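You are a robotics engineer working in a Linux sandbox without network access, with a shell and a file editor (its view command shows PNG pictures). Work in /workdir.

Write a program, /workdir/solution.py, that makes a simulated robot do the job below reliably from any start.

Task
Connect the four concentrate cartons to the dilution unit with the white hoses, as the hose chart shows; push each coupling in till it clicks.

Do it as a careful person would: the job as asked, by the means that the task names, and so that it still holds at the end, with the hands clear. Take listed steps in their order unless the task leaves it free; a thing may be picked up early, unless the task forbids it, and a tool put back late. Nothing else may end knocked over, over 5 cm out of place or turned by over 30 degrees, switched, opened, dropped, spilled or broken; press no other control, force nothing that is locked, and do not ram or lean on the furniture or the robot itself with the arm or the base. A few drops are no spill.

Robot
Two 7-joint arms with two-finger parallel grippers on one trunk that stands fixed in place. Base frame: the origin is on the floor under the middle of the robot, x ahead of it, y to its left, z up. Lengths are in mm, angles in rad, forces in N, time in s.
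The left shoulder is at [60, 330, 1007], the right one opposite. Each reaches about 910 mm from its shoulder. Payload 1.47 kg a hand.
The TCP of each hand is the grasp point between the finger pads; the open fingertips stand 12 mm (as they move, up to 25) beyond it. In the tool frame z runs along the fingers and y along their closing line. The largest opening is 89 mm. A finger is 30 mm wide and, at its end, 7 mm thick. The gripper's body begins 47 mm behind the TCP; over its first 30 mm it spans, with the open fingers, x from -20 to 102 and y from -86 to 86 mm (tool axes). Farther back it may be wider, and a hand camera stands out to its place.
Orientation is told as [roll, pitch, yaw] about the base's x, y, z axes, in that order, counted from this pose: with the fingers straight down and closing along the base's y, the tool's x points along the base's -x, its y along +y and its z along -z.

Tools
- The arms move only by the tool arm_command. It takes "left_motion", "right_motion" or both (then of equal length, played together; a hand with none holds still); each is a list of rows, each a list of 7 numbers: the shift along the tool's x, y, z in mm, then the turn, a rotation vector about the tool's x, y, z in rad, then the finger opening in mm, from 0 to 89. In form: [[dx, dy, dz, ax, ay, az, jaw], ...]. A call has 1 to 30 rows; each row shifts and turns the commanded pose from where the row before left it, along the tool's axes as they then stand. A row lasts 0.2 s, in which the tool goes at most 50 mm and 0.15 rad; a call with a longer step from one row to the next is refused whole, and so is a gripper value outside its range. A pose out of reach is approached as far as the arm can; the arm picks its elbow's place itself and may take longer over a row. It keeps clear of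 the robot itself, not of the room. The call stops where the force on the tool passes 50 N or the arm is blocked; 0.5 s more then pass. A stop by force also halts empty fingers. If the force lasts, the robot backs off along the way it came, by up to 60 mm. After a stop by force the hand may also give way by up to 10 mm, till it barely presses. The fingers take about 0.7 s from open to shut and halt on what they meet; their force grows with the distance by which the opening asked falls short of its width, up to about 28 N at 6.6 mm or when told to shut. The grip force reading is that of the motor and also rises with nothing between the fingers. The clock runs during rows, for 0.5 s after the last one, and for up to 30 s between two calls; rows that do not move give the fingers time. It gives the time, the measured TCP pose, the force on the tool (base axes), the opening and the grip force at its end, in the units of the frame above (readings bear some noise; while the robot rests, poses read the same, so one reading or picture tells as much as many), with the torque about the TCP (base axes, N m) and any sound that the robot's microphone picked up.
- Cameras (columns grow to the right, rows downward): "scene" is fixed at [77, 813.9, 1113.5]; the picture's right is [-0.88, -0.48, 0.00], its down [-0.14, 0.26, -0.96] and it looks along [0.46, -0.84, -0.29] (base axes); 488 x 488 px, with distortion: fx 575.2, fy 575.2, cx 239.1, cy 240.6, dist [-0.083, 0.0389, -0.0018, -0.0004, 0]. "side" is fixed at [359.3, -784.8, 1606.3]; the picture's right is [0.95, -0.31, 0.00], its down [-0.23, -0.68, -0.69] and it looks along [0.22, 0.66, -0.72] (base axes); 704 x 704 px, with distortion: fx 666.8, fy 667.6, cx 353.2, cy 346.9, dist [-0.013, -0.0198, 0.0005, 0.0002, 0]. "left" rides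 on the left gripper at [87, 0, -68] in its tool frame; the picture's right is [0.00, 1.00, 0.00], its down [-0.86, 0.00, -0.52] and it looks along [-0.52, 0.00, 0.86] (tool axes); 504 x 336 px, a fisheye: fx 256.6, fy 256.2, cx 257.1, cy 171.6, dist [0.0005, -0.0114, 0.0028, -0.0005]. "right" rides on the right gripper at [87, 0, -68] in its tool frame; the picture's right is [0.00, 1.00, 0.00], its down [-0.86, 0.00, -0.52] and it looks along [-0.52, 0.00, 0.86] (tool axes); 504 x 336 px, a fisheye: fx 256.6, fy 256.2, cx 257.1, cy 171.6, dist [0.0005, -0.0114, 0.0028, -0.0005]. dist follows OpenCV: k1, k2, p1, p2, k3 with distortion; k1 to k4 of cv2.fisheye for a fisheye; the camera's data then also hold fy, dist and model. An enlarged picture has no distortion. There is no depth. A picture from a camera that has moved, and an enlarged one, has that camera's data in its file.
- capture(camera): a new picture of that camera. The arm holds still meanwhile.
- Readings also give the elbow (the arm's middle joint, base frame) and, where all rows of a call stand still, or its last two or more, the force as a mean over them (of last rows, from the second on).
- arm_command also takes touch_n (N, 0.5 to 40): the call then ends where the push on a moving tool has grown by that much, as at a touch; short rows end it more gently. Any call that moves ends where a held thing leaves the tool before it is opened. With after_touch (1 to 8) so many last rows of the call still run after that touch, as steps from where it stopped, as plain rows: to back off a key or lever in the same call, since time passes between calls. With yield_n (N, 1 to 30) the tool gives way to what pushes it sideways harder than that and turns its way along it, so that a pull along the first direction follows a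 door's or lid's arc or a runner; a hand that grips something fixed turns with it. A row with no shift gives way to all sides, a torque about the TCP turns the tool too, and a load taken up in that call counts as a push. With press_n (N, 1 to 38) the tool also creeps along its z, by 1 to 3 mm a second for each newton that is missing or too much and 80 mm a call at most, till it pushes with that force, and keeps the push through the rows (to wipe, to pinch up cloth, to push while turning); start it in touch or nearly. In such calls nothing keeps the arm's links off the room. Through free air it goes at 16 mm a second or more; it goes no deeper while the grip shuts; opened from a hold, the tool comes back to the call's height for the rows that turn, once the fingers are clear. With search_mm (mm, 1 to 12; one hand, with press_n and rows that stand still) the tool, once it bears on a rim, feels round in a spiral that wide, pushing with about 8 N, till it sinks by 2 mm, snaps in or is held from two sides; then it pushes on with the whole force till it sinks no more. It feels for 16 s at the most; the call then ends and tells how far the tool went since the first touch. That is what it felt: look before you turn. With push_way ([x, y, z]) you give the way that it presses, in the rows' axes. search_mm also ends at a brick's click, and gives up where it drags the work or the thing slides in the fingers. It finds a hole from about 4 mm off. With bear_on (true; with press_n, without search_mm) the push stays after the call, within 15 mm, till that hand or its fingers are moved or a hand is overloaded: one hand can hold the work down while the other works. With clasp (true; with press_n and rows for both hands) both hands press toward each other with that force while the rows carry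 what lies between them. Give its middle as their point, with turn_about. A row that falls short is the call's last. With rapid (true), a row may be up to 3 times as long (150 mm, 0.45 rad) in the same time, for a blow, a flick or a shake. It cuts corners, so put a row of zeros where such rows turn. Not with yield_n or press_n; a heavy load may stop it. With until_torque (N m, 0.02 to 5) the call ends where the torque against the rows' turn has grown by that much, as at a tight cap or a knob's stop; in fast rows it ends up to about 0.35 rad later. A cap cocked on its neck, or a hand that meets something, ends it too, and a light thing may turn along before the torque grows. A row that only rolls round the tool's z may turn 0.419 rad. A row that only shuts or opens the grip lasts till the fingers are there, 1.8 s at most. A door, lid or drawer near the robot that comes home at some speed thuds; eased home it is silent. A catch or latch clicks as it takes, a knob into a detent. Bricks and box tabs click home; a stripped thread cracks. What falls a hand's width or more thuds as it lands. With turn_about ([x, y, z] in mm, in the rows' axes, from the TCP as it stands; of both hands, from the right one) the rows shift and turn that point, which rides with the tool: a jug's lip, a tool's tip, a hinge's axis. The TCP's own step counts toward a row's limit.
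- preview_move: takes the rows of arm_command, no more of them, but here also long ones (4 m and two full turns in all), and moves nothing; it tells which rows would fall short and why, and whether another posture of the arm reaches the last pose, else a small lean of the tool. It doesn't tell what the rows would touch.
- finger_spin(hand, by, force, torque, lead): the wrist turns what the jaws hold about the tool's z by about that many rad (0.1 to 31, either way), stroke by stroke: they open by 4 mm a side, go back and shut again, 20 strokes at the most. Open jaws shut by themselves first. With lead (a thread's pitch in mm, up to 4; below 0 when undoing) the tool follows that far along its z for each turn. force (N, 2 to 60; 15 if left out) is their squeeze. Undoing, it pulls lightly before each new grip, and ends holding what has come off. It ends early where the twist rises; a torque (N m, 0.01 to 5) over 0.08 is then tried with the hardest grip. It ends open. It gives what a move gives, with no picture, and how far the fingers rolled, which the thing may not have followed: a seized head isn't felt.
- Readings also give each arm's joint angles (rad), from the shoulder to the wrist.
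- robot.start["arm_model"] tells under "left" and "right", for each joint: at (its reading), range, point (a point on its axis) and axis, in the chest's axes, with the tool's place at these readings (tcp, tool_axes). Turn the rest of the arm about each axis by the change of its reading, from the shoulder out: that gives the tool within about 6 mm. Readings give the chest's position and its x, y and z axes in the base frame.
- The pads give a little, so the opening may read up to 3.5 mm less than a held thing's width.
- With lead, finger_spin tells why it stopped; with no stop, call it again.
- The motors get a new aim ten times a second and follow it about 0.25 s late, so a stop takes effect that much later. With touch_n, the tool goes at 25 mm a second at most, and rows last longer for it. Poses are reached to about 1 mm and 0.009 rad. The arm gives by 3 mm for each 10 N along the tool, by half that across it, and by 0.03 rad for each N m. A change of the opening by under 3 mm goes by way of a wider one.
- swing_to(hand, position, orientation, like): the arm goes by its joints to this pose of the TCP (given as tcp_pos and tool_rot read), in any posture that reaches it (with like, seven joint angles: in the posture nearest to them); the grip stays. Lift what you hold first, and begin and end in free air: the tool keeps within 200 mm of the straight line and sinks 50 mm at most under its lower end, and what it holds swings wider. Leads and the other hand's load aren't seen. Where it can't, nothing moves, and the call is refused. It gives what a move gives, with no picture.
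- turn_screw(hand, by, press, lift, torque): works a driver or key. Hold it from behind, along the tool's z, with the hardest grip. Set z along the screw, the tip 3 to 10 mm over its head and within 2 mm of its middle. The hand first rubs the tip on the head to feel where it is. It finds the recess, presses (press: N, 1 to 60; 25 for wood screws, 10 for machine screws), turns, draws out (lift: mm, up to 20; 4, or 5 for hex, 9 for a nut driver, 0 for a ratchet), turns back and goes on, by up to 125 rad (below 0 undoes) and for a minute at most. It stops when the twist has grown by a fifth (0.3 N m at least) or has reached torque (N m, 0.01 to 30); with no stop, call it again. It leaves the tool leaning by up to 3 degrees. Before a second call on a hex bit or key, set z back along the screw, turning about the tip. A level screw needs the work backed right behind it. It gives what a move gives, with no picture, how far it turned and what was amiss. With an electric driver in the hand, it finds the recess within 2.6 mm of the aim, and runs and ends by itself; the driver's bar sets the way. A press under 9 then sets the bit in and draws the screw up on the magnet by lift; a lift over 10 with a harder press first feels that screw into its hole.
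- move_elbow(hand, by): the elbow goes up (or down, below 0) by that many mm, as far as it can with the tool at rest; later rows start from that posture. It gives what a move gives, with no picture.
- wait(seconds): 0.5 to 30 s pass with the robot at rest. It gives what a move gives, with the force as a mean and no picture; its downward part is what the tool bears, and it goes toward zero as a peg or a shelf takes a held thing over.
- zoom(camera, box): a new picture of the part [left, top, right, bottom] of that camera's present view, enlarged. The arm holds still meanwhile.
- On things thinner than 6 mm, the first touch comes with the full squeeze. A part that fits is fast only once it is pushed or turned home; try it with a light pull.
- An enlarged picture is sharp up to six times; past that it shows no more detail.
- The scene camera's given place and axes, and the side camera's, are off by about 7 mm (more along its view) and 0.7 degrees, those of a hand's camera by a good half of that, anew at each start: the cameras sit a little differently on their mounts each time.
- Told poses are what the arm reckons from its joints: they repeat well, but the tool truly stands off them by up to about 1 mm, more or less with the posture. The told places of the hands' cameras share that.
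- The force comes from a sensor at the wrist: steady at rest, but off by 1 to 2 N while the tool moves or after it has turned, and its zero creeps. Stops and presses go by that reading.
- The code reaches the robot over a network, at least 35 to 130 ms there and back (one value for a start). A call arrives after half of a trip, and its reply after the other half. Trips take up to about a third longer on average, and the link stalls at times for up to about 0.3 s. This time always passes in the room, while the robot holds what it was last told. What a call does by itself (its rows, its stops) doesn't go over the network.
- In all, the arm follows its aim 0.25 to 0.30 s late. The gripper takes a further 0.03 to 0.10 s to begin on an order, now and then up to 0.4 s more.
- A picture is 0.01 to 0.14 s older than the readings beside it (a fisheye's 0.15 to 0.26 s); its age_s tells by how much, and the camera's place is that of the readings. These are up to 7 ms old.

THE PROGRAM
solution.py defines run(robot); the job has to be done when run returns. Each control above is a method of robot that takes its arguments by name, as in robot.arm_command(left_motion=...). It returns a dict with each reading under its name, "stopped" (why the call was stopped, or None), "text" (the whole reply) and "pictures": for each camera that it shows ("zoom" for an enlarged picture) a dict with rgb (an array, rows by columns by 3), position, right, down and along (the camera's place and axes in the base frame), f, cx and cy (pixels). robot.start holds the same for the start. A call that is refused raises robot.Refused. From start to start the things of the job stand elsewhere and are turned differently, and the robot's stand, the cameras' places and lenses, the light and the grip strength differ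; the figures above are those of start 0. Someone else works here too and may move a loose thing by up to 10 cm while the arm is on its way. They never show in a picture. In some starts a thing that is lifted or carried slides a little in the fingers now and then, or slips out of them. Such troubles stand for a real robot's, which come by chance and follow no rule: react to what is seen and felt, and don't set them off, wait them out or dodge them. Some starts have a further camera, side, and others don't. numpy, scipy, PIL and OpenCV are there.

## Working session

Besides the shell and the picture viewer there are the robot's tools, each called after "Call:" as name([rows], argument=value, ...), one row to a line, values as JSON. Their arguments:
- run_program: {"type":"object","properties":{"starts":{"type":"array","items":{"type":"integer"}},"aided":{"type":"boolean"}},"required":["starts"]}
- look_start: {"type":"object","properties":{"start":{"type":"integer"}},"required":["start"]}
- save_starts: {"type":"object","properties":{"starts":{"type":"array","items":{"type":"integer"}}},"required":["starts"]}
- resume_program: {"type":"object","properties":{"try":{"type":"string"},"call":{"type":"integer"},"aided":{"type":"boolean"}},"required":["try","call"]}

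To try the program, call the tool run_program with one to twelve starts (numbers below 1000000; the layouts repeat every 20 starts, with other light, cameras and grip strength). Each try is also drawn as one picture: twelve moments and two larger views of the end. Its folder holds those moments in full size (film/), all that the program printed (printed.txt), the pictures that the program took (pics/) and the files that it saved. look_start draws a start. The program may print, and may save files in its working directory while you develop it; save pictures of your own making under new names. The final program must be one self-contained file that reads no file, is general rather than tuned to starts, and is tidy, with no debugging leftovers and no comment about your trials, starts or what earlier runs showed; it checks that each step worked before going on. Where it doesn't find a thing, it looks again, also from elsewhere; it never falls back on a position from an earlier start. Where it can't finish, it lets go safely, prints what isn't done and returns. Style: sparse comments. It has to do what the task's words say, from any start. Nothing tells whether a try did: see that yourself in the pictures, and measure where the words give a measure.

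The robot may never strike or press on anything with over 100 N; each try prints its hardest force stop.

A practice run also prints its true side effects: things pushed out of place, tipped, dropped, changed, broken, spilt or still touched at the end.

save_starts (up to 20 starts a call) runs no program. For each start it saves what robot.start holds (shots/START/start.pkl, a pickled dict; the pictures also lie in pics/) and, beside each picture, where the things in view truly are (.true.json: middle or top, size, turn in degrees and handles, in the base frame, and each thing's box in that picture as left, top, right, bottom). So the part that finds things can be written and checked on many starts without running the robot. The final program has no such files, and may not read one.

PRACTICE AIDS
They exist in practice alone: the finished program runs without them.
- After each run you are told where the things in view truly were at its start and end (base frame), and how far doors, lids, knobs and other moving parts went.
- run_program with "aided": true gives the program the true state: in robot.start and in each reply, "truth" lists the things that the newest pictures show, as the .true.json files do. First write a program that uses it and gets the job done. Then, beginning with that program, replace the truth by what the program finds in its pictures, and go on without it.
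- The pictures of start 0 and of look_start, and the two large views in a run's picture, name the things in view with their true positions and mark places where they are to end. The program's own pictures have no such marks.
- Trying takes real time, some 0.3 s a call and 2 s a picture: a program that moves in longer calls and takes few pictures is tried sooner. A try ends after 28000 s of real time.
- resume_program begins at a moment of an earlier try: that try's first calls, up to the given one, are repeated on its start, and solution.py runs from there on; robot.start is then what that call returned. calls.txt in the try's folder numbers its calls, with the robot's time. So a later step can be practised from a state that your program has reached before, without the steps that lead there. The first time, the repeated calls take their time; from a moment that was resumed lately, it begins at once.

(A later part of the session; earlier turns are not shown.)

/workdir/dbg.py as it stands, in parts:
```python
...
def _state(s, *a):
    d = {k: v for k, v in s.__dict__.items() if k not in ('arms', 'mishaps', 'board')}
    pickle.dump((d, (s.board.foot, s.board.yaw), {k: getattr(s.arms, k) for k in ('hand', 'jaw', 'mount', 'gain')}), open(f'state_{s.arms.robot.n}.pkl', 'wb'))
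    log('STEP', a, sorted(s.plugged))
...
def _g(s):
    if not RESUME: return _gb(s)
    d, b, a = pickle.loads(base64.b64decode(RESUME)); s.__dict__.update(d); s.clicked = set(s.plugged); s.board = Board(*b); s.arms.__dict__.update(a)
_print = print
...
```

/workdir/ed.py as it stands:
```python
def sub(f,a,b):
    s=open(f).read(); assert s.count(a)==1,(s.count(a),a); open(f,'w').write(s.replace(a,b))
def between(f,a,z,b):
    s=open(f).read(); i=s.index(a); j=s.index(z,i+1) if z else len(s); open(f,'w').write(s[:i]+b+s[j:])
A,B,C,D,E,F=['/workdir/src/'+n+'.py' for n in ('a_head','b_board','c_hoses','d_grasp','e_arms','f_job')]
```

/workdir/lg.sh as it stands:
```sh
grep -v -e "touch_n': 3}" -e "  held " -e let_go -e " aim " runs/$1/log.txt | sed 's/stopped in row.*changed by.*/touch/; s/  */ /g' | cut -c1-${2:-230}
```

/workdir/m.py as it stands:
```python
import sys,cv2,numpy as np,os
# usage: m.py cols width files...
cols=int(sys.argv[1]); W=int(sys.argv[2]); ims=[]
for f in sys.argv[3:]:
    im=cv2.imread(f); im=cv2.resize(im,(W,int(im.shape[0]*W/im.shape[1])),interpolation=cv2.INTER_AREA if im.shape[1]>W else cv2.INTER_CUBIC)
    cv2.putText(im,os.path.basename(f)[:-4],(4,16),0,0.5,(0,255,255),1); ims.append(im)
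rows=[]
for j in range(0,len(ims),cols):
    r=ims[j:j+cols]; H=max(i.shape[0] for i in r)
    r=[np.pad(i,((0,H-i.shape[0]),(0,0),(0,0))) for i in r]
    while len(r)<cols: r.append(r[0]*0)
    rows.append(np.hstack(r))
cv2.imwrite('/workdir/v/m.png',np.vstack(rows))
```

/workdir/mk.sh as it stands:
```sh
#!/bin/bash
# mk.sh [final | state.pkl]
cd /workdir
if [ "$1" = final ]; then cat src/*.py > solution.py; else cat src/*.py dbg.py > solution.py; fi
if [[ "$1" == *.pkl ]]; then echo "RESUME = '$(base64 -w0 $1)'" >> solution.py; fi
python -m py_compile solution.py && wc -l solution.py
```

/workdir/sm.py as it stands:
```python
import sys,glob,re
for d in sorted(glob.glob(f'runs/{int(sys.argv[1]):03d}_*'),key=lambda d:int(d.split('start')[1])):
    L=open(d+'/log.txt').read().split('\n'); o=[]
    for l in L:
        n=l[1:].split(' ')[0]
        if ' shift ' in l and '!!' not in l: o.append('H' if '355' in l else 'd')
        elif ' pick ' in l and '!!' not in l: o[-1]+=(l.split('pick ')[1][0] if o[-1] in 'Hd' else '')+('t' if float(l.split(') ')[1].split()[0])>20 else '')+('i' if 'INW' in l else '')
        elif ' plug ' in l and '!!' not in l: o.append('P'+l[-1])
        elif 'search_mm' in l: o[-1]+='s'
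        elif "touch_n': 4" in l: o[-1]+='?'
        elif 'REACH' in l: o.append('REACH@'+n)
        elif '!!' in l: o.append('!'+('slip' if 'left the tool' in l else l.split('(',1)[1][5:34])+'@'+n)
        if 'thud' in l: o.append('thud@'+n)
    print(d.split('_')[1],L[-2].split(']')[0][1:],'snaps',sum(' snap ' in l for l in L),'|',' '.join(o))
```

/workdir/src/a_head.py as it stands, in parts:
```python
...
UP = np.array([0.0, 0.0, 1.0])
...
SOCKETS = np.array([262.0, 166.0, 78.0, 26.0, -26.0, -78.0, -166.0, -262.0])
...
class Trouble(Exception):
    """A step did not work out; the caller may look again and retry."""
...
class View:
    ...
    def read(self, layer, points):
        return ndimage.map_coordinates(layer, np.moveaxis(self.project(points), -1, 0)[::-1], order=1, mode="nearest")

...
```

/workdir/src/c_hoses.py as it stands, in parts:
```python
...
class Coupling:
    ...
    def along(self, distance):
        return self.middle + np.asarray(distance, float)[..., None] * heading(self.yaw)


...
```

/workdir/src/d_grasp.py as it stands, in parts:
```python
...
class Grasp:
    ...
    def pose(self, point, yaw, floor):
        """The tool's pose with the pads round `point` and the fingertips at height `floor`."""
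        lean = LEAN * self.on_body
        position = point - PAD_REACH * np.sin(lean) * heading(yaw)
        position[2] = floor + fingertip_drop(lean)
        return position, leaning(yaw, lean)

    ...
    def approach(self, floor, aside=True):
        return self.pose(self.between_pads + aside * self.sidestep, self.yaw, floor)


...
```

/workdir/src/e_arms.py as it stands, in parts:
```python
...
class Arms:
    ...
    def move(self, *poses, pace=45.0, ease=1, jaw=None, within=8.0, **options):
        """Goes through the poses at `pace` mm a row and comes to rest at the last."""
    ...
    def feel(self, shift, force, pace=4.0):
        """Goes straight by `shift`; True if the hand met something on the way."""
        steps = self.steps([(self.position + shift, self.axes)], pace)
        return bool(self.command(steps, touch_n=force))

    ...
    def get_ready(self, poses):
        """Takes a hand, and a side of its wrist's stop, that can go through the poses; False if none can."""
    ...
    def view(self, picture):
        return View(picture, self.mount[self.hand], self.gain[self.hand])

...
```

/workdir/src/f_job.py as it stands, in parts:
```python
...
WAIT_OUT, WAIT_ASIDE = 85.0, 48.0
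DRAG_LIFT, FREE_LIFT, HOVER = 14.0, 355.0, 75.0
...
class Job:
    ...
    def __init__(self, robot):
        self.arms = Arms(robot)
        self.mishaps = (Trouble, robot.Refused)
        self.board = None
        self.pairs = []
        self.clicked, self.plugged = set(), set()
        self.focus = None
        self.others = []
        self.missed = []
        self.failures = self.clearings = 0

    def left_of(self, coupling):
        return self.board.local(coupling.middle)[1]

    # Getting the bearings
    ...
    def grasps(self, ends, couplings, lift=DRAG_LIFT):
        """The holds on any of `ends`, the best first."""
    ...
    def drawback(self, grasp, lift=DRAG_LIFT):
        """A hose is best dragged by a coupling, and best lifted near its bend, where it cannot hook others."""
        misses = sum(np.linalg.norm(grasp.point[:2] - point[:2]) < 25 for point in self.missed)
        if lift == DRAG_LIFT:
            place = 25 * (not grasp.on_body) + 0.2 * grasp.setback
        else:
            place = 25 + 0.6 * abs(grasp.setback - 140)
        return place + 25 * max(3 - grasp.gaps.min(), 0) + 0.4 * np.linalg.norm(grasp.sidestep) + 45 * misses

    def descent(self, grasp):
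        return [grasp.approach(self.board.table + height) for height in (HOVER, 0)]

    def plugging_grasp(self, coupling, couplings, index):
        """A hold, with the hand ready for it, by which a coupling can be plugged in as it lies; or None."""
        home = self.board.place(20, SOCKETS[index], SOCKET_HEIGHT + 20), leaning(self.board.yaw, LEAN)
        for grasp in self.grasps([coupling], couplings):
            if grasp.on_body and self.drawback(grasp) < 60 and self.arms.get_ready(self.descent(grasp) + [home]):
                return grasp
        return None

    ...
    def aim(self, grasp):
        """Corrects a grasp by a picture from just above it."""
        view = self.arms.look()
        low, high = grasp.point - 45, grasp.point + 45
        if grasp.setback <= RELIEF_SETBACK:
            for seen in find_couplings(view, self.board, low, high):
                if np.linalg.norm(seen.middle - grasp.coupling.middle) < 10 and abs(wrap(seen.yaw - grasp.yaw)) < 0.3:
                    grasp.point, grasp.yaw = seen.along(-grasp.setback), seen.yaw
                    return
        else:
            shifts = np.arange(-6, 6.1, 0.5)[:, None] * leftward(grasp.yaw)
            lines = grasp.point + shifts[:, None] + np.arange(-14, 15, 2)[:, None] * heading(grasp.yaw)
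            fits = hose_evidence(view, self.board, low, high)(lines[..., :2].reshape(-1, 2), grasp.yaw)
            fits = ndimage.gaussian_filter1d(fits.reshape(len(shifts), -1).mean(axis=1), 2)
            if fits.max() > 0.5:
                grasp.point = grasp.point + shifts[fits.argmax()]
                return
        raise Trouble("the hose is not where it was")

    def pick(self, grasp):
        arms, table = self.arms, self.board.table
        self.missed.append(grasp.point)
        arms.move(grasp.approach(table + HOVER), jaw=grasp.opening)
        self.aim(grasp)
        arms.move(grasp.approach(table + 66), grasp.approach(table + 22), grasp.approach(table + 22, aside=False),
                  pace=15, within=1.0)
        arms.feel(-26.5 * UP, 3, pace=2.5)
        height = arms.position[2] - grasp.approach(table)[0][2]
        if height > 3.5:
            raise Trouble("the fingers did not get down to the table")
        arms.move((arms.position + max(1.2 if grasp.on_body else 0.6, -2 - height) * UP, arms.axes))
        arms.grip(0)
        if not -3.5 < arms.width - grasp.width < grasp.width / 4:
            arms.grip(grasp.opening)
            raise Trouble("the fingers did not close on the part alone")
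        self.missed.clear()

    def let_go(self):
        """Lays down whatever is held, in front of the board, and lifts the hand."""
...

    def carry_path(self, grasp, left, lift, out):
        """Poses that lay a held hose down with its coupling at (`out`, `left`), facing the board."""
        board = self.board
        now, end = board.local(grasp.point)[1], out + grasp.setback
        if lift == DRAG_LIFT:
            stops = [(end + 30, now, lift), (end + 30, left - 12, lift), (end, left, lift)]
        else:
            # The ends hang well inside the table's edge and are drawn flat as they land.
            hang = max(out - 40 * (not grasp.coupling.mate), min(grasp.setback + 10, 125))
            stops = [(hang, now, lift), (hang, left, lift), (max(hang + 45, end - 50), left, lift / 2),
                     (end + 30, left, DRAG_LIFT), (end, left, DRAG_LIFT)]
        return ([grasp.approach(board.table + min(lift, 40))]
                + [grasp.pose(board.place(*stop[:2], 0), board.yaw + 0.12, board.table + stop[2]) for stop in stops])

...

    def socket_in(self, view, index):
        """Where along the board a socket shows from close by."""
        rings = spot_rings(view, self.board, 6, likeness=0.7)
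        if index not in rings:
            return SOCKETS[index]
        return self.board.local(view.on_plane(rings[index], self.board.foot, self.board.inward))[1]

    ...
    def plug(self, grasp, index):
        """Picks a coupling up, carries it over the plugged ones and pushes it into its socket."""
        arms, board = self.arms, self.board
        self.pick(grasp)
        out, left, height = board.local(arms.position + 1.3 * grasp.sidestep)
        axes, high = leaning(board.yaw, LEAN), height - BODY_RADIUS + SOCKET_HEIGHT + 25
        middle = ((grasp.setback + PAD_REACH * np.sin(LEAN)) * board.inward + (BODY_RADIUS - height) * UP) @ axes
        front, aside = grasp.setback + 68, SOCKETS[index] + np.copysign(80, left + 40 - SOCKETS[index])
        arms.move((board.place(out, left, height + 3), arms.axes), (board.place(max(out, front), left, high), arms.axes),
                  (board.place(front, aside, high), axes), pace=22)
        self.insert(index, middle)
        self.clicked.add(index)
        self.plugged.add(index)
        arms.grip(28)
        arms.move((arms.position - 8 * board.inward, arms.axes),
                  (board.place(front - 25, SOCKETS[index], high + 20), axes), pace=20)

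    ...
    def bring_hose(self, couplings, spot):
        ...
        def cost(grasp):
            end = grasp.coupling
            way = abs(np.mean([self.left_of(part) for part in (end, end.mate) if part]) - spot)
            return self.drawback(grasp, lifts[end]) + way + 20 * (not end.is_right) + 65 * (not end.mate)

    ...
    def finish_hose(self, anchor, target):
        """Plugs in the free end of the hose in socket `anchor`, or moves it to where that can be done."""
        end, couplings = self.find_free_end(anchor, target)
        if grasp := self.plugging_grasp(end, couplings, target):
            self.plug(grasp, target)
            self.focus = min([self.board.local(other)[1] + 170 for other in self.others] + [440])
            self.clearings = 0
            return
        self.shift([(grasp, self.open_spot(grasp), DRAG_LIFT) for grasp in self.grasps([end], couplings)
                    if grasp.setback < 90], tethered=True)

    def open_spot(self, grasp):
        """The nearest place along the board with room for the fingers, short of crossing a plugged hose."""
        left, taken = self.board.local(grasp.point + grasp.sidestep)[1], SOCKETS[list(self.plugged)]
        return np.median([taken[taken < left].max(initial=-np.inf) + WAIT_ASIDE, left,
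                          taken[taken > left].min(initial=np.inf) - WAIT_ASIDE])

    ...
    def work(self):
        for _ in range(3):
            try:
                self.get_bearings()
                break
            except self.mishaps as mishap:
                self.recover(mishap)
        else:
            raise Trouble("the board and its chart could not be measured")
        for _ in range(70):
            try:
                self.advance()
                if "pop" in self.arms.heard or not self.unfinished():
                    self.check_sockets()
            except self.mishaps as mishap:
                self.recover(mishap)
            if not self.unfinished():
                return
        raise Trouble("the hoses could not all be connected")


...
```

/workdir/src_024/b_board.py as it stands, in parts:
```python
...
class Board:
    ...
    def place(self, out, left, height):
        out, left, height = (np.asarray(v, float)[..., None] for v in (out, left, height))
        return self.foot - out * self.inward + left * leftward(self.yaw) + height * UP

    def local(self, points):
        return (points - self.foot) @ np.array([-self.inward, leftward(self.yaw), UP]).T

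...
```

View /workdir/v/m.png

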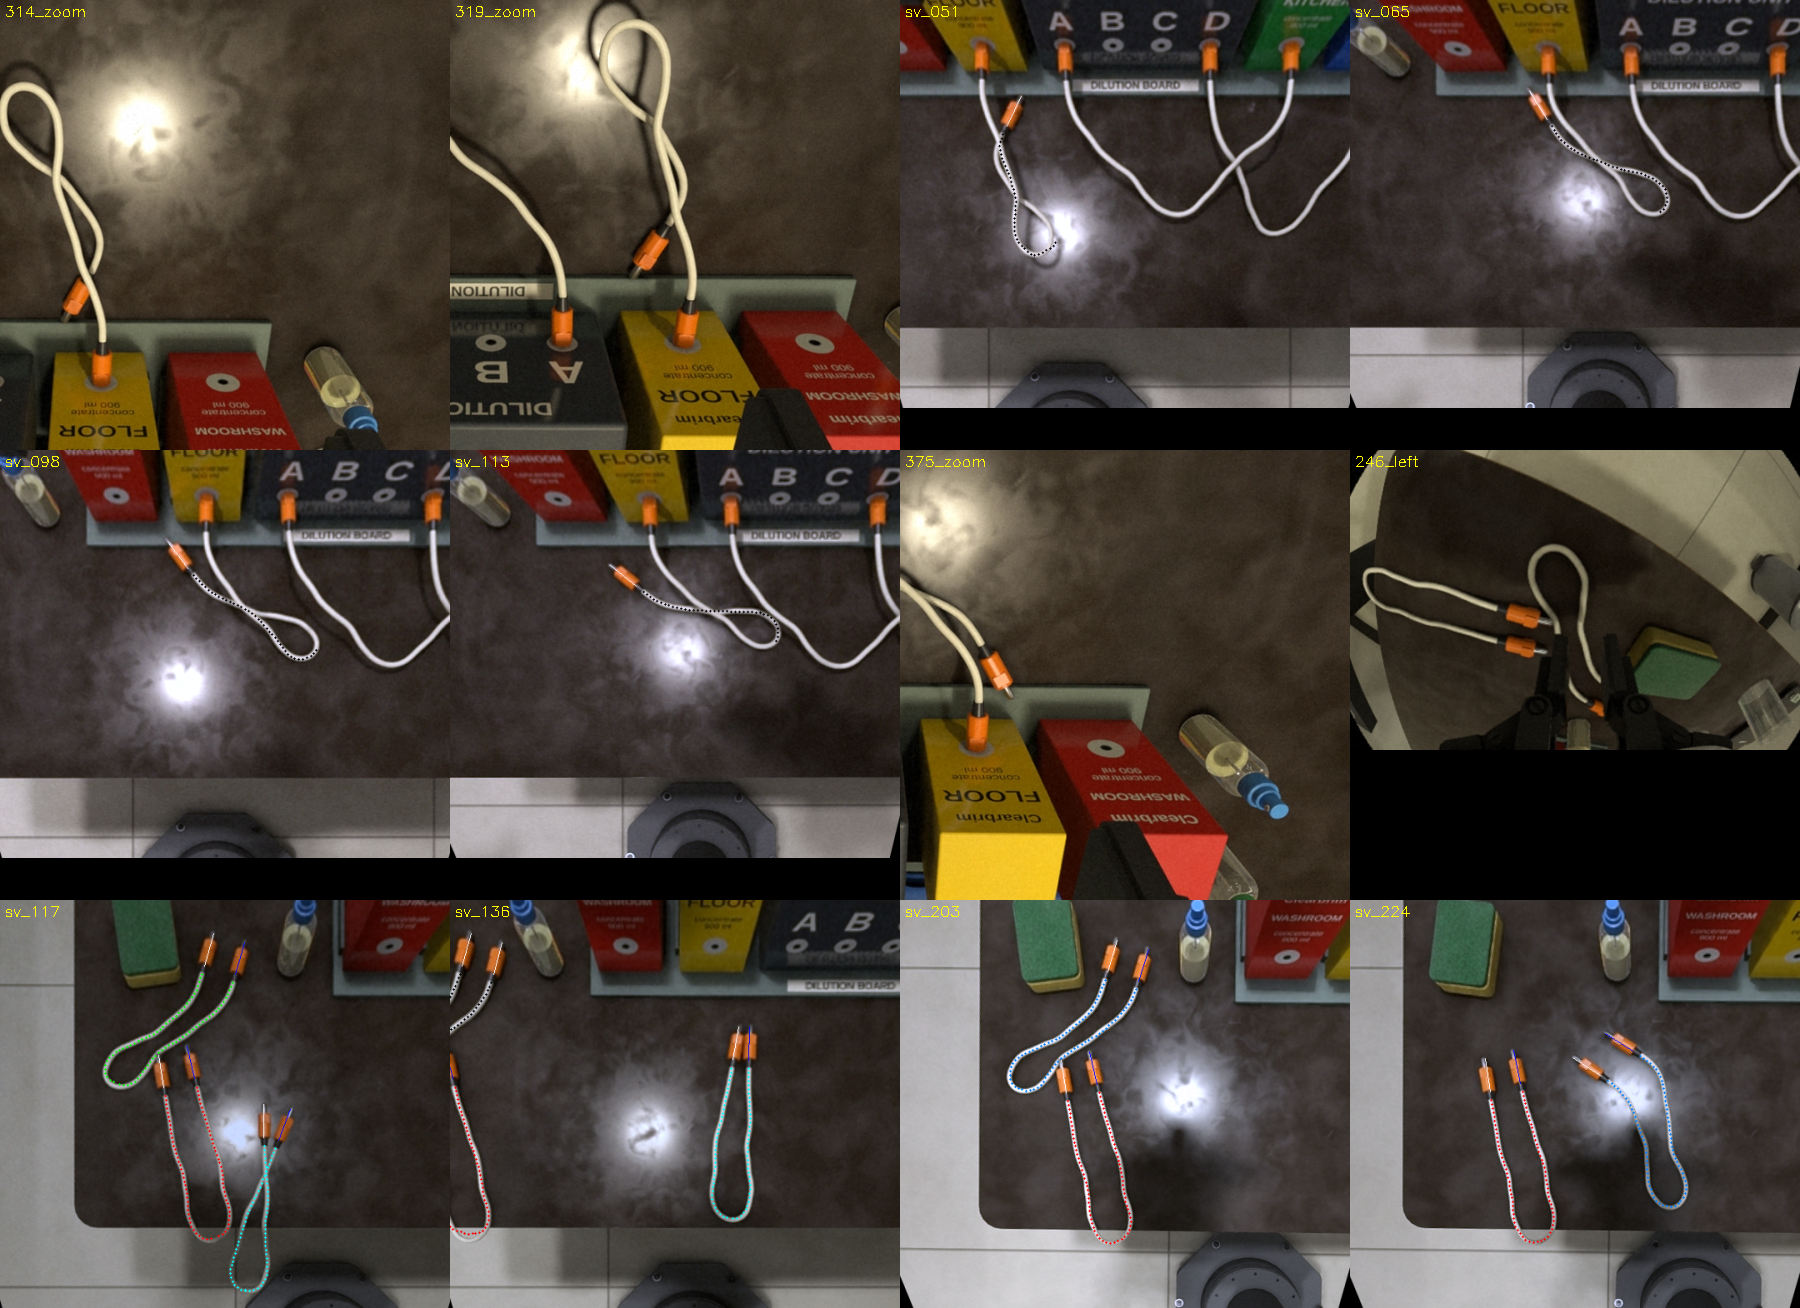

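```bash
cd /workdir && cat > bl.py <<'E'
import cv2,glob,sys,numpy as np
ims=[]
for n in sys.argv[1:]:
  for d in sorted(glob.glob(f'runs/{int(n):03d}_*')):
    F=sorted(glob.glob(d+'/film/*.png')); a,b=cv2.imread(F[0]),cv2.imread([f for f in F if '/11_' in f][0])
    g=lambda x:cv2.cvtColor(x,cv2.COLOR_BGR2GRAY)
    k=np.flatnonzero(g(a).max(0)>5); im=np.dstack([g(b),g(b),g(a)])[:,k[0]:k[-1]]; im=(255*(im/255)**.6).astype(np.uint8)
    im=cv2.resize(im,(300,300))[100:]; cv2.putText(im,d[5:],(2,12),0,.45,(0,255,255)); ims.append(im)
while len(ims)%6: ims.append(ims[0]*0)
cv2.imwrite('v/m.png',np.vstack([np.hstack(ims[i:i+6]) for i in range(0,len(ims),6)]))
E
python bl.py 15 17 24; ls runs/026_start44/pics | grep right.png | sed -n 1,200p | tail -22 | tr '\n' ' '
```

```text
312_right.png 317_right.png 323_right.png 327_right.png 333_right.png 338_right.png 343_right.png 349_right.png 353_right.png 358_right.png 364_right.png 373_right.png 379_right.png 389_right.png 397_right.png 408_right.png 414_right.png 423_right.png 429_right.png 438_right.png 
```

View /workdir/v/m.png

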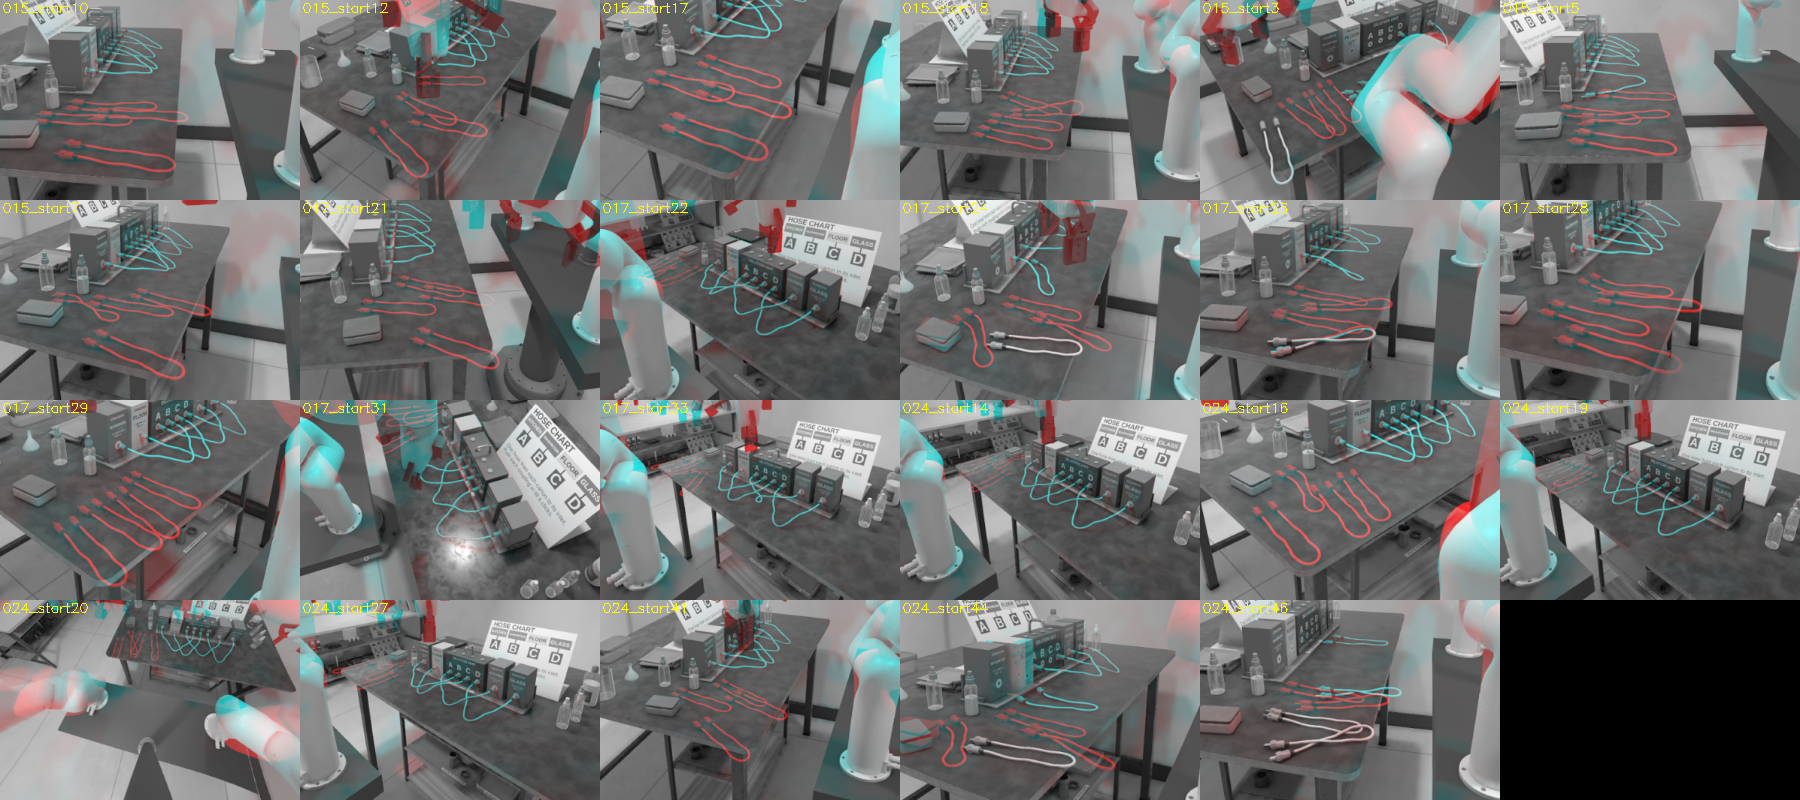

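```bash
cd /workdir && cat > e1.py <<'E'
from ed import *
sub(F,'''        misses = sum(np.linalg.norm(grasp.point[:2] - point[:2]) < 25 for point in self.missed)
''','''        repeats = sum(np.linalg.norm(grasp.point - old.point) < 25 and abs(grasp.setback - old.setback) < 15
                      for old in self.tried)
''')
sub(F,'+ 45 * misses','+ 45 * repeats')
sub(F,'self.missed = []','self.tried = []')
sub(F,'self.missed.append(grasp.point)','self.tried.append(grasp)')
sub(F,'        self.missed.clear()\n','')
sub(F,'        self.clicked.add(index)\n','        self.tried.clear()\n        self.clicked.add(index)\n')
sub(F,'''            if grasp.on_body and self.drawback(grasp) < 60 and self.arms.get_ready(self.descent(grasp) + [home]):
''','''            if (grasp.on_body and self.drawback(grasp) < 55 + 10 * len(self.tried)
                    and self.arms.get_ready(self.descent(grasp) + [home])):
''')
sub(F,'''                    grasp.point, grasp.yaw = seen.along(-grasp.setback), seen.yaw
                    return
''','''                    grasp.point, grasp.yaw = seen.along(-grasp.setback), seen.yaw
                    return
            if view.read(view.orange, grasp.coupling.along(np.arange(-10, 20, 2))).mean() > 0.3:
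                return
''')
sub(F,'arms.feel(-26.5 * UP, 3, pace=2.5)','arms.feel(-26.5 * UP, 7 if grasp.sidestep.any() else 3, pace=2.5)')
between(F,'    def carry_path','    def socket_in','''    def carry_path(self, grasp, left, lift, tethered):
        """Poses that lay a held hose down at `left`, with its coupling facing the board."""
        board, coupling = self.board, grasp.coupling

        def stop(out, along, height, yaw=board.yaw + 0.12):
            return grasp.pose(board.place(out, along, 0), yaw, board.table + height)

        now, end = board.local(grasp.point + grasp.sidestep)[1], WAIT_OUT + grasp.setback
        if tethered:
            stops = [stop(min(end - back, 165), along, lift) for back, along in ((0, now), (0, left), (20, left))]
        elif lift == DRAG_LIFT:
            stops = [stop(end + 30, now, lift), stop(end + 30, left - 12, lift), stop(end, left, lift)]
        else:
            # The hose rises over its ends without sweeping them round, and they are drawn flat as they land.
            hang = max(WAIT_OUT - 40 * (not coupling.mate), min(grasp.setback + 10, 125))
            stops = [stop(hang, self.left_of(coupling, coupling.mate), lift, grasp.yaw), stop(hang, left, lift),
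                     stop(max(hang + 45, end - 50), left, lift / 2), stop(end + 30, left, DRAG_LIFT),
                     stop(end, left, DRAG_LIFT)]
        return [grasp.approach(board.table + min(lift, 40))] + stops

    def shift(self, options, tethered=False):
        """Carries out the first (grasp, left, lift) that a hand reaches, or a part of its way."""
        arms, board = self.arms, self.board
        manner = {"pace": 3, "touch_n": 5} if tethered else {"pace": 30, "ease": 6}
        for grasp, goal, lift in options[:16]:
            now = board.local(grasp.point)[1]
            for left in np.linspace(goal, now, int(abs(goal - now) / 60) + 1, endpoint=False):
                if arms.get_ready(self.descent(grasp) + self.carry_path(grasp, left, lift, tethered)):
                    self.pick(grasp)
                    try:
                        arms.move(*self.carry_path(grasp, left, lift, tethered), **manner)
                    finally:
                        self.focus = board.local(arms.position)[1] + 90
                    self.let_go()
                    return
        raise Trouble("no hand can take hold of the hose")

''')
sub(F,'''    def left_of(self, coupling):
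        return self.board.local(coupling.middle)[1]
''','''    def left_of(self, *couplings):
        return np.mean([self.board.local(coupling.middle)[1] for coupling in couplings if coupling])
''')
sub(F,'''way = abs(np.mean([self.left_of(part) for part in (end, end.mate) if part]) - spot)''','way = abs(self.left_of(end, end.mate) - spot)')
between(F,'        self.shift([(grasp, self.open_spot','    def open_spot','''        beside = SOCKETS[anchor] + np.copysign(WAIT_ASIDE, anchor - target)
        self.shift([(grasp, self.open_spot(grasp) if grasp.setback < 70 else beside, DRAG_LIFT)
                    for grasp in self.grasps([end], couplings)], tethered=True)

''')
sub('/workdir/dbg.py','s.clicked = set(s.plugged);','s.clicked = set(s.plugged); s.tried = [];')
sub('/workdir/dbg.py',"('arms', 'mishaps', 'board')","('arms', 'mishaps', 'board', 'tried')")
E
python e1.py; ls runs/024_start44/state_1[89]* runs/024_start16/state_2[56]*; python m.py 2 700 runs/026_start44/pics/{323,333}_right.png; sed -i 's/-e " aim " /-e "   aim " /' lg.sh
```

```text
runs/024_start16/state_256.pkl
runs/024_start44/state_197.pkl
```

View /workdir/v/m.png

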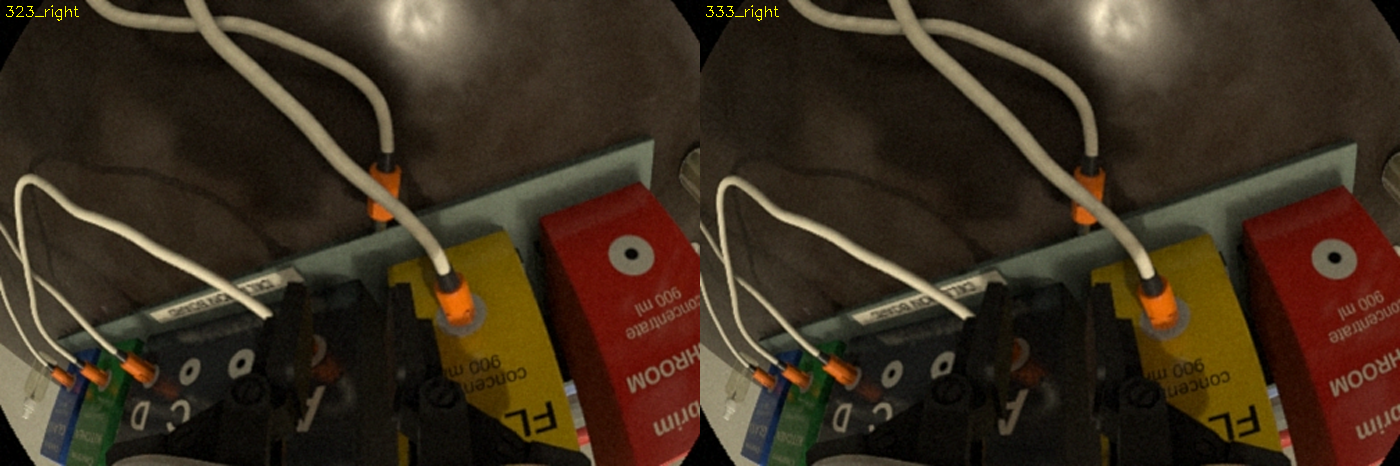

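```bash
cd /workdir && sed -i 's/np.arange(-10, 20, 2))).mean() > 0.3/np.arange(-10, 20, 2))).mean() > 0.2/' src/f_job.py && ./mk.sh runs/024_start44/state_265.pkl;  echo "STOP_AFTER=(1,4)" >> solution.py
```

```text
1323 solution.py
```

Call:
resume_program(try="024_start44", call=265)

```text
start 44: the program ran to its end; ended at 870 s after 248 calls; force stops 0; side effects: none; picture: runs/027_start44/film.png
truly, at the start (base frame, mm): white suction hose middle [582.0, 350.0, 734.0]; orange hose coupling middle [678.0, 299.0, 737.0], turned -106.0 degrees; orange hose coupling middle [668.0, 262.0, 737.0], turned -106.0 degrees; white suction hose middle [421.0, 309.0, 734.0]; orange hose coupling middle [533.0, 355.0, 737.0], turned -80.0 degrees; orange hose coupling middle [543.0, 318.0, 737.0], turned -76.0 degrees; white suction hose middle [356.0, 241.0, 731.0]; orange hose coupling middle [473.0, 232.0, 738.0], turned 90.0 degrees; orange hose coupling middle [469.0, 209.0, 739.0], turned 70.0 degrees; white suction hose middle [455.0, 174.0, 734.0]; orange hose coupling middle [574.0, 197.0, 737.0], turned -88.0 degrees; orange hose coupling middle [575.0, 158.0, 737.0], turned -88.0 degrees; yellow concentrate carton middle [700.0, 6.0, 813.0], turned -90.0 degrees; red concentrate carton middle [700.0, 102.0, 813.0], turned -90.0 degrees; dilution unit middle [700.0, -160.0, 834.0], turned -90.0 degrees; blue spray button middle [670.0, 200.0, 837.0], slid to -0.0 (shut 0.0, open 5.0)
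truly, at the end (base frame, mm): white suction hose middle [582.0, -118.0, 767.0]; orange hose coupling middle [644.0, -186.0, 786.0], turned 89.0 degrees; orange hose coupling middle [640.0, 3.0, 786.0], turned 94.0 degrees; white suction hose middle [421.0, 309.0, 734.0]; orange hose coupling middle [533.0, 354.0, 737.0], turned -80.0 degrees; orange hose coupling middle [543.0, 318.0, 737.0], turned -76.0 degrees; white suction hose middle [553.0, -213.0, 765.0]; orange hose coupling middle [644.0, -326.0, 786.0], turned 89.0 degrees; orange hose coupling middle [643.0, -83.0, 786.0], turned 92.0 degrees; white suction hose middle [535.0, -331.0, 760.0]; orange hose coupling middle [644.0, -239.0, 786.0], turned -88.0 degrees; orange hose coupling middle [644.0, -422.0, 786.0], turned -92.0 degrees; white spray button middle [662.0, -605.0, 839.0], slid to -0.0 (shut 0.0, open 5.0); white spray head middle [662.0, -605.0, 807.0], turned 70.0 degrees
truly, parts that move: blue spray button slides from 0 (shut) to 5 (open) mm: -0 at the start, -0 to -0 on the way, -0 at the end; white spray button slides from 0 (shut) to 5 (open) mm: -0 at the start, -0 to -0 on the way, -0 at the end; dip tube of the blue head turns from -32 (shut) to 32 (open) degrees: -0.1 at the start, -0.1 to -0.1 on the way, -0.1 at the end
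Not connected: carton 1 and inlet B
plugged 6
```

```bash
cd /workdir && ./lg.sh 027_start44 130 | grep -v -e STEP -e ring -e touching| head -40; ./mk.sh runs/024_start16/state_256.pkl;  echo "STOP_AFTER=(1,4)" >> solution.py
```

```text
[6 463s] survey r 146 (52,149,163° 0.65 ?)
[11 468s] survey r 14 (49,149,-26° 0.83 ?)
[12 468s] plug 4
[12 468s] pick r (49,149,-26° 0.83 ?) 8.0 [6.5 6.5] ss22 
[19 477s] cmd r {'touch_n': 7} [ 60.5 153.3 37.3] F [-2.5, -4.7, 2.3] w 26.4 touch
[19 480s] !! pick Trouble('the fingers did not get down to the table')
[26 486s] survey r 146 (40,145,-20° 0.83 ?)
[26 486s] shift [(126, 14.0)]
[27 486s] pick r (40,145,-20° 0.83 ?) 32.0 [6.5 6.5] ss24 
[33 494s] cmd r {'touch_n': 7} [ 69.1 155.1 32.9] F [-0.7, -1.9, 2.9] w 20.0 touch
[33 497s] !! pick Trouble('the fingers did not get down to the table')
[40 504s] survey r 146 (39,145,-22° 0.80 ?)
[40 504s] shift [(118, 14.0)]
[41 504s] pick r (39,145,-22° 0.80 ?) 115.5 [6.5 6.5] ss0 
[46 513s] !! pick Trouble('the fingers did not get down to the table')
[53 519s] survey r 146 (40,145,-23° 0.83 ?)
[53 519s] shift [(118, 14.0)]
[54 519s] pick r (40,145,-23° 0.83 ?) 135.5 [6.5 6.5] ss0 
[59 529s] !! pick Trouble('the fingers did not get down to the table')
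[66 535s] survey r 146 (40,146,-23° 0.83 ?)
[66 535s] shift [(118, 14.0)]
[67 535s] pick r (40,146,-23° 0.83 ?) 145.5 [6.5 6.5] ss0 
[74 547s] shut 4.4
[75 547s] cmd r {'touch_n': 5} [164.7 118.1 38.3] F [-1.3, -0.4, -0.2] w 4.4 None
[84 562s] survey r 146 (40,146,-22° 0.83 ?)
[84 562s] shift [(118, 14.0)]
[85 562s] pick r (40,146,-22° 0.83 ?) 165.5 [6.5 6.5] ss0 
[92 574s] shut 4.4
[93 574s] cmd r {'touch_n': 5} [163.9 117.3 39.2] F [-1.1, -0.4, -0.2] w 4.4 None
[94 580s] cmd r {'touch_n': 5} [163.9 117.4 39.1] F [-1.1, -0.3, -0.3] w 4.4 None
[104 591s] survey r 146 (39,148,-25° 0.83 ?)
[104 591s] shift [(214, 14.0)]
[105 591s] pick r (39,148,-25° 0.83 ?) 45.5 [6.5 6.5] ss26 
[111 600s] cmd r {'touch_n': 7} [ 80.4 162.7 30.6] F [-0.8, 0.7, 2.1] w 18.4 touch
[111 602s] !! pick Trouble('the fingers did not get down to the table')
[118 608s] survey r 146 (40,195,40° 0.84 ?)
[118 608s] shift [(118, 14.0)]
[121 620s] pick r (40,195,40° 0.84 ?) 115.5 [6.5 4. ] ss0 INW
[127 630s] !! pick Trouble('the fingers did not get down to the table')
[137 650s] survey r 146 (40,197,39° 0.83 ?)
1323 solution.py
```

Call:
resume_program(try="024_start16", call=256)

```text
start 16: the program ran to its end; ended at 551 s after 77 calls; force stops 0; side effects: none; picture: runs/028_start16/film.png
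truly, at the start (base frame, mm): white suction hose middle [494.0, 266.0, 734.0]; orange hose coupling middle [615.0, 275.0, 737.0], turned -95.0 degrees; orange hose coupling middle [612.0, 236.0, 737.0], turned -95.0 degrees; white suction hose middle [614.0, 138.0, 734.0]; orange hose coupling middle [725.0, 140.0, 737.0], turned -79.0 degrees; orange hose coupling middle [732.0, 101.0, 737.0], turned -79.0 degrees; white suction hose middle [483.0, 129.0, 734.0]; orange hose coupling middle [604.0, 120.0, 737.0], turned -102.0 degrees; orange hose coupling middle [595.0, 82.0, 737.0], turned -103.0 degrees; white suction hose middle [489.0, 50.0, 734.0]; orange hose coupling middle [609.0, 30.0, 737.0], turned -109.0 degrees; orange hose coupling middle [596.0, -6.0, 737.0], turned -108.0 degrees
truly, at the end (base frame, mm): white suction hose middle [494.0, 266.0, 734.0]; orange hose coupling middle [615.0, 275.0, 737.0], turned -95.0 degrees; orange hose coupling middle [612.0, 236.0, 737.0], turned -95.0 degrees; white suction hose middle [588.0, -230.0, 767.0]; orange hose coupling middle [693.0, -144.0, 786.0], turned -89.0 degrees; orange hose coupling middle [693.0, -336.0, 786.0], turned -90.0 degrees; white suction hose middle [593.0, -355.0, 766.0]; orange hose coupling middle [693.0, -233.0, 786.0], turned -88.0 degrees; orange hose coupling middle [693.0, -475.0, 786.0], turned -92.0 degrees; white suction hose middle [585.0, -481.0, 761.0]; orange hose coupling middle [693.0, -389.0, 785.0], turned -89.0 degrees; orange hose coupling middle [693.0, -572.0, 786.0], turned -91.0 degrees
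truly, parts that move: blue spray button slides from 0 (shut) to 5 (open) mm: -0 at the start, -0 to -0 on the way, -0 at the end; white spray button slides from 0 (shut) to 5 (open) mm: -0 at the start, -0 to -0 on the way, -0 at the end; dip tube of the blue head turns from -32 (shut) to 32 (open) degrees: -0.1 at the start, -0.1 to -0.1 on the way, -0.1 at the end
Not connected: carton 1 and inlet B
plugged 6
```

```bash
cd /workdir && ./lg.sh 028_start16 130 | grep -v -e STEP -e ring -e touching | head -50
```

```text
[9 451s] survey r 146 (36,208,78° 0.84 ?)
[9 451s] shift [(118, 14.0)]
[10 451s] pick r (36,208,78° 0.84 ?) 75.5 [6.5 6.5] ss12 
[15 458s] cmd r {'touch_n': 7} [ 73.2 152. 30.2] F [-1.1, -0.9, 1.5] w 18.5 touch
[15 460s] !! pick Trouble('the fingers did not get down to the table')
[22 467s] survey r 146 (36,208,76° 0.83 ?)
[22 467s] shift [(118, 14.0)]
[23 467s] pick r (36,208,76° 0.83 ?) 155.5 [6.5 6.5] ss0 
[30 478s] shut 4.4
[31 478s] cmd r {'touch_n': 5} [165.2 118.8 38.6] F [0.4, 0.5, 0.0] w 4.4 None
[40 492s] survey r 146 (40,168,57° 0.65 ?)
[40 492s] shift [(126, 14.0)]
[41 492s] pick r (40,168,57° 0.65 ?) 45.5 [6.5 6.5] ss0 
[48 503s] shut 4.8
[49 503s] cmd r {'touch_n': 5} [128.2 126.3 38.6] F [-0.2, -0.3, 0.2] w 4.8 None
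[50 510s] cmd r {'touch_n': 5} [110.7 127. 39. ] F [0.0, -0.1, -0.2] w 4.8 None
[60 522s] survey r 146 (69,79,-24° 0.84 ?)
[61 522s] plug 4
[61 522s] pick r (69,79,-24° 0.84 ?) 13.0 [6.5 6.5] ss16 
[66 528s] cmd r {'touch_n': 7} [85. 86.2 27. ] F [0.1, -0.2, 0.4] w 28.4 touch
[68 534s] shut 14.7
[71 537s] pitch 0.01
[73 540s] cmd r {'touch_n': 5} [ 42.7 -24.7 75.2] F [-0.7, 0.3, -0.3] w 14.7 touch
[74 542s] cmd r {'press_n': 26, 'search_mm': 7} [ 24.1 -27.2 77.4] F [-2.2, -0.2, -0.2] w 14.7 snap stopped in row 6 (right hand):
[77 551s] END [1, 2, 4, 5, 6, 7]
```

```bash
cd /workdir && sed -i 's/for _ in range(70):/for _ in range(100):/' src/f_job.py && sed -i "s/if 'thud' in l: o.append('thud@'+n)/for w in ('thud','pop'):\n            if ' %s '%w in l: o.append(w+'@'+n)/" sm.py && ./mk.sh
```

```text
1322 solution.py
```

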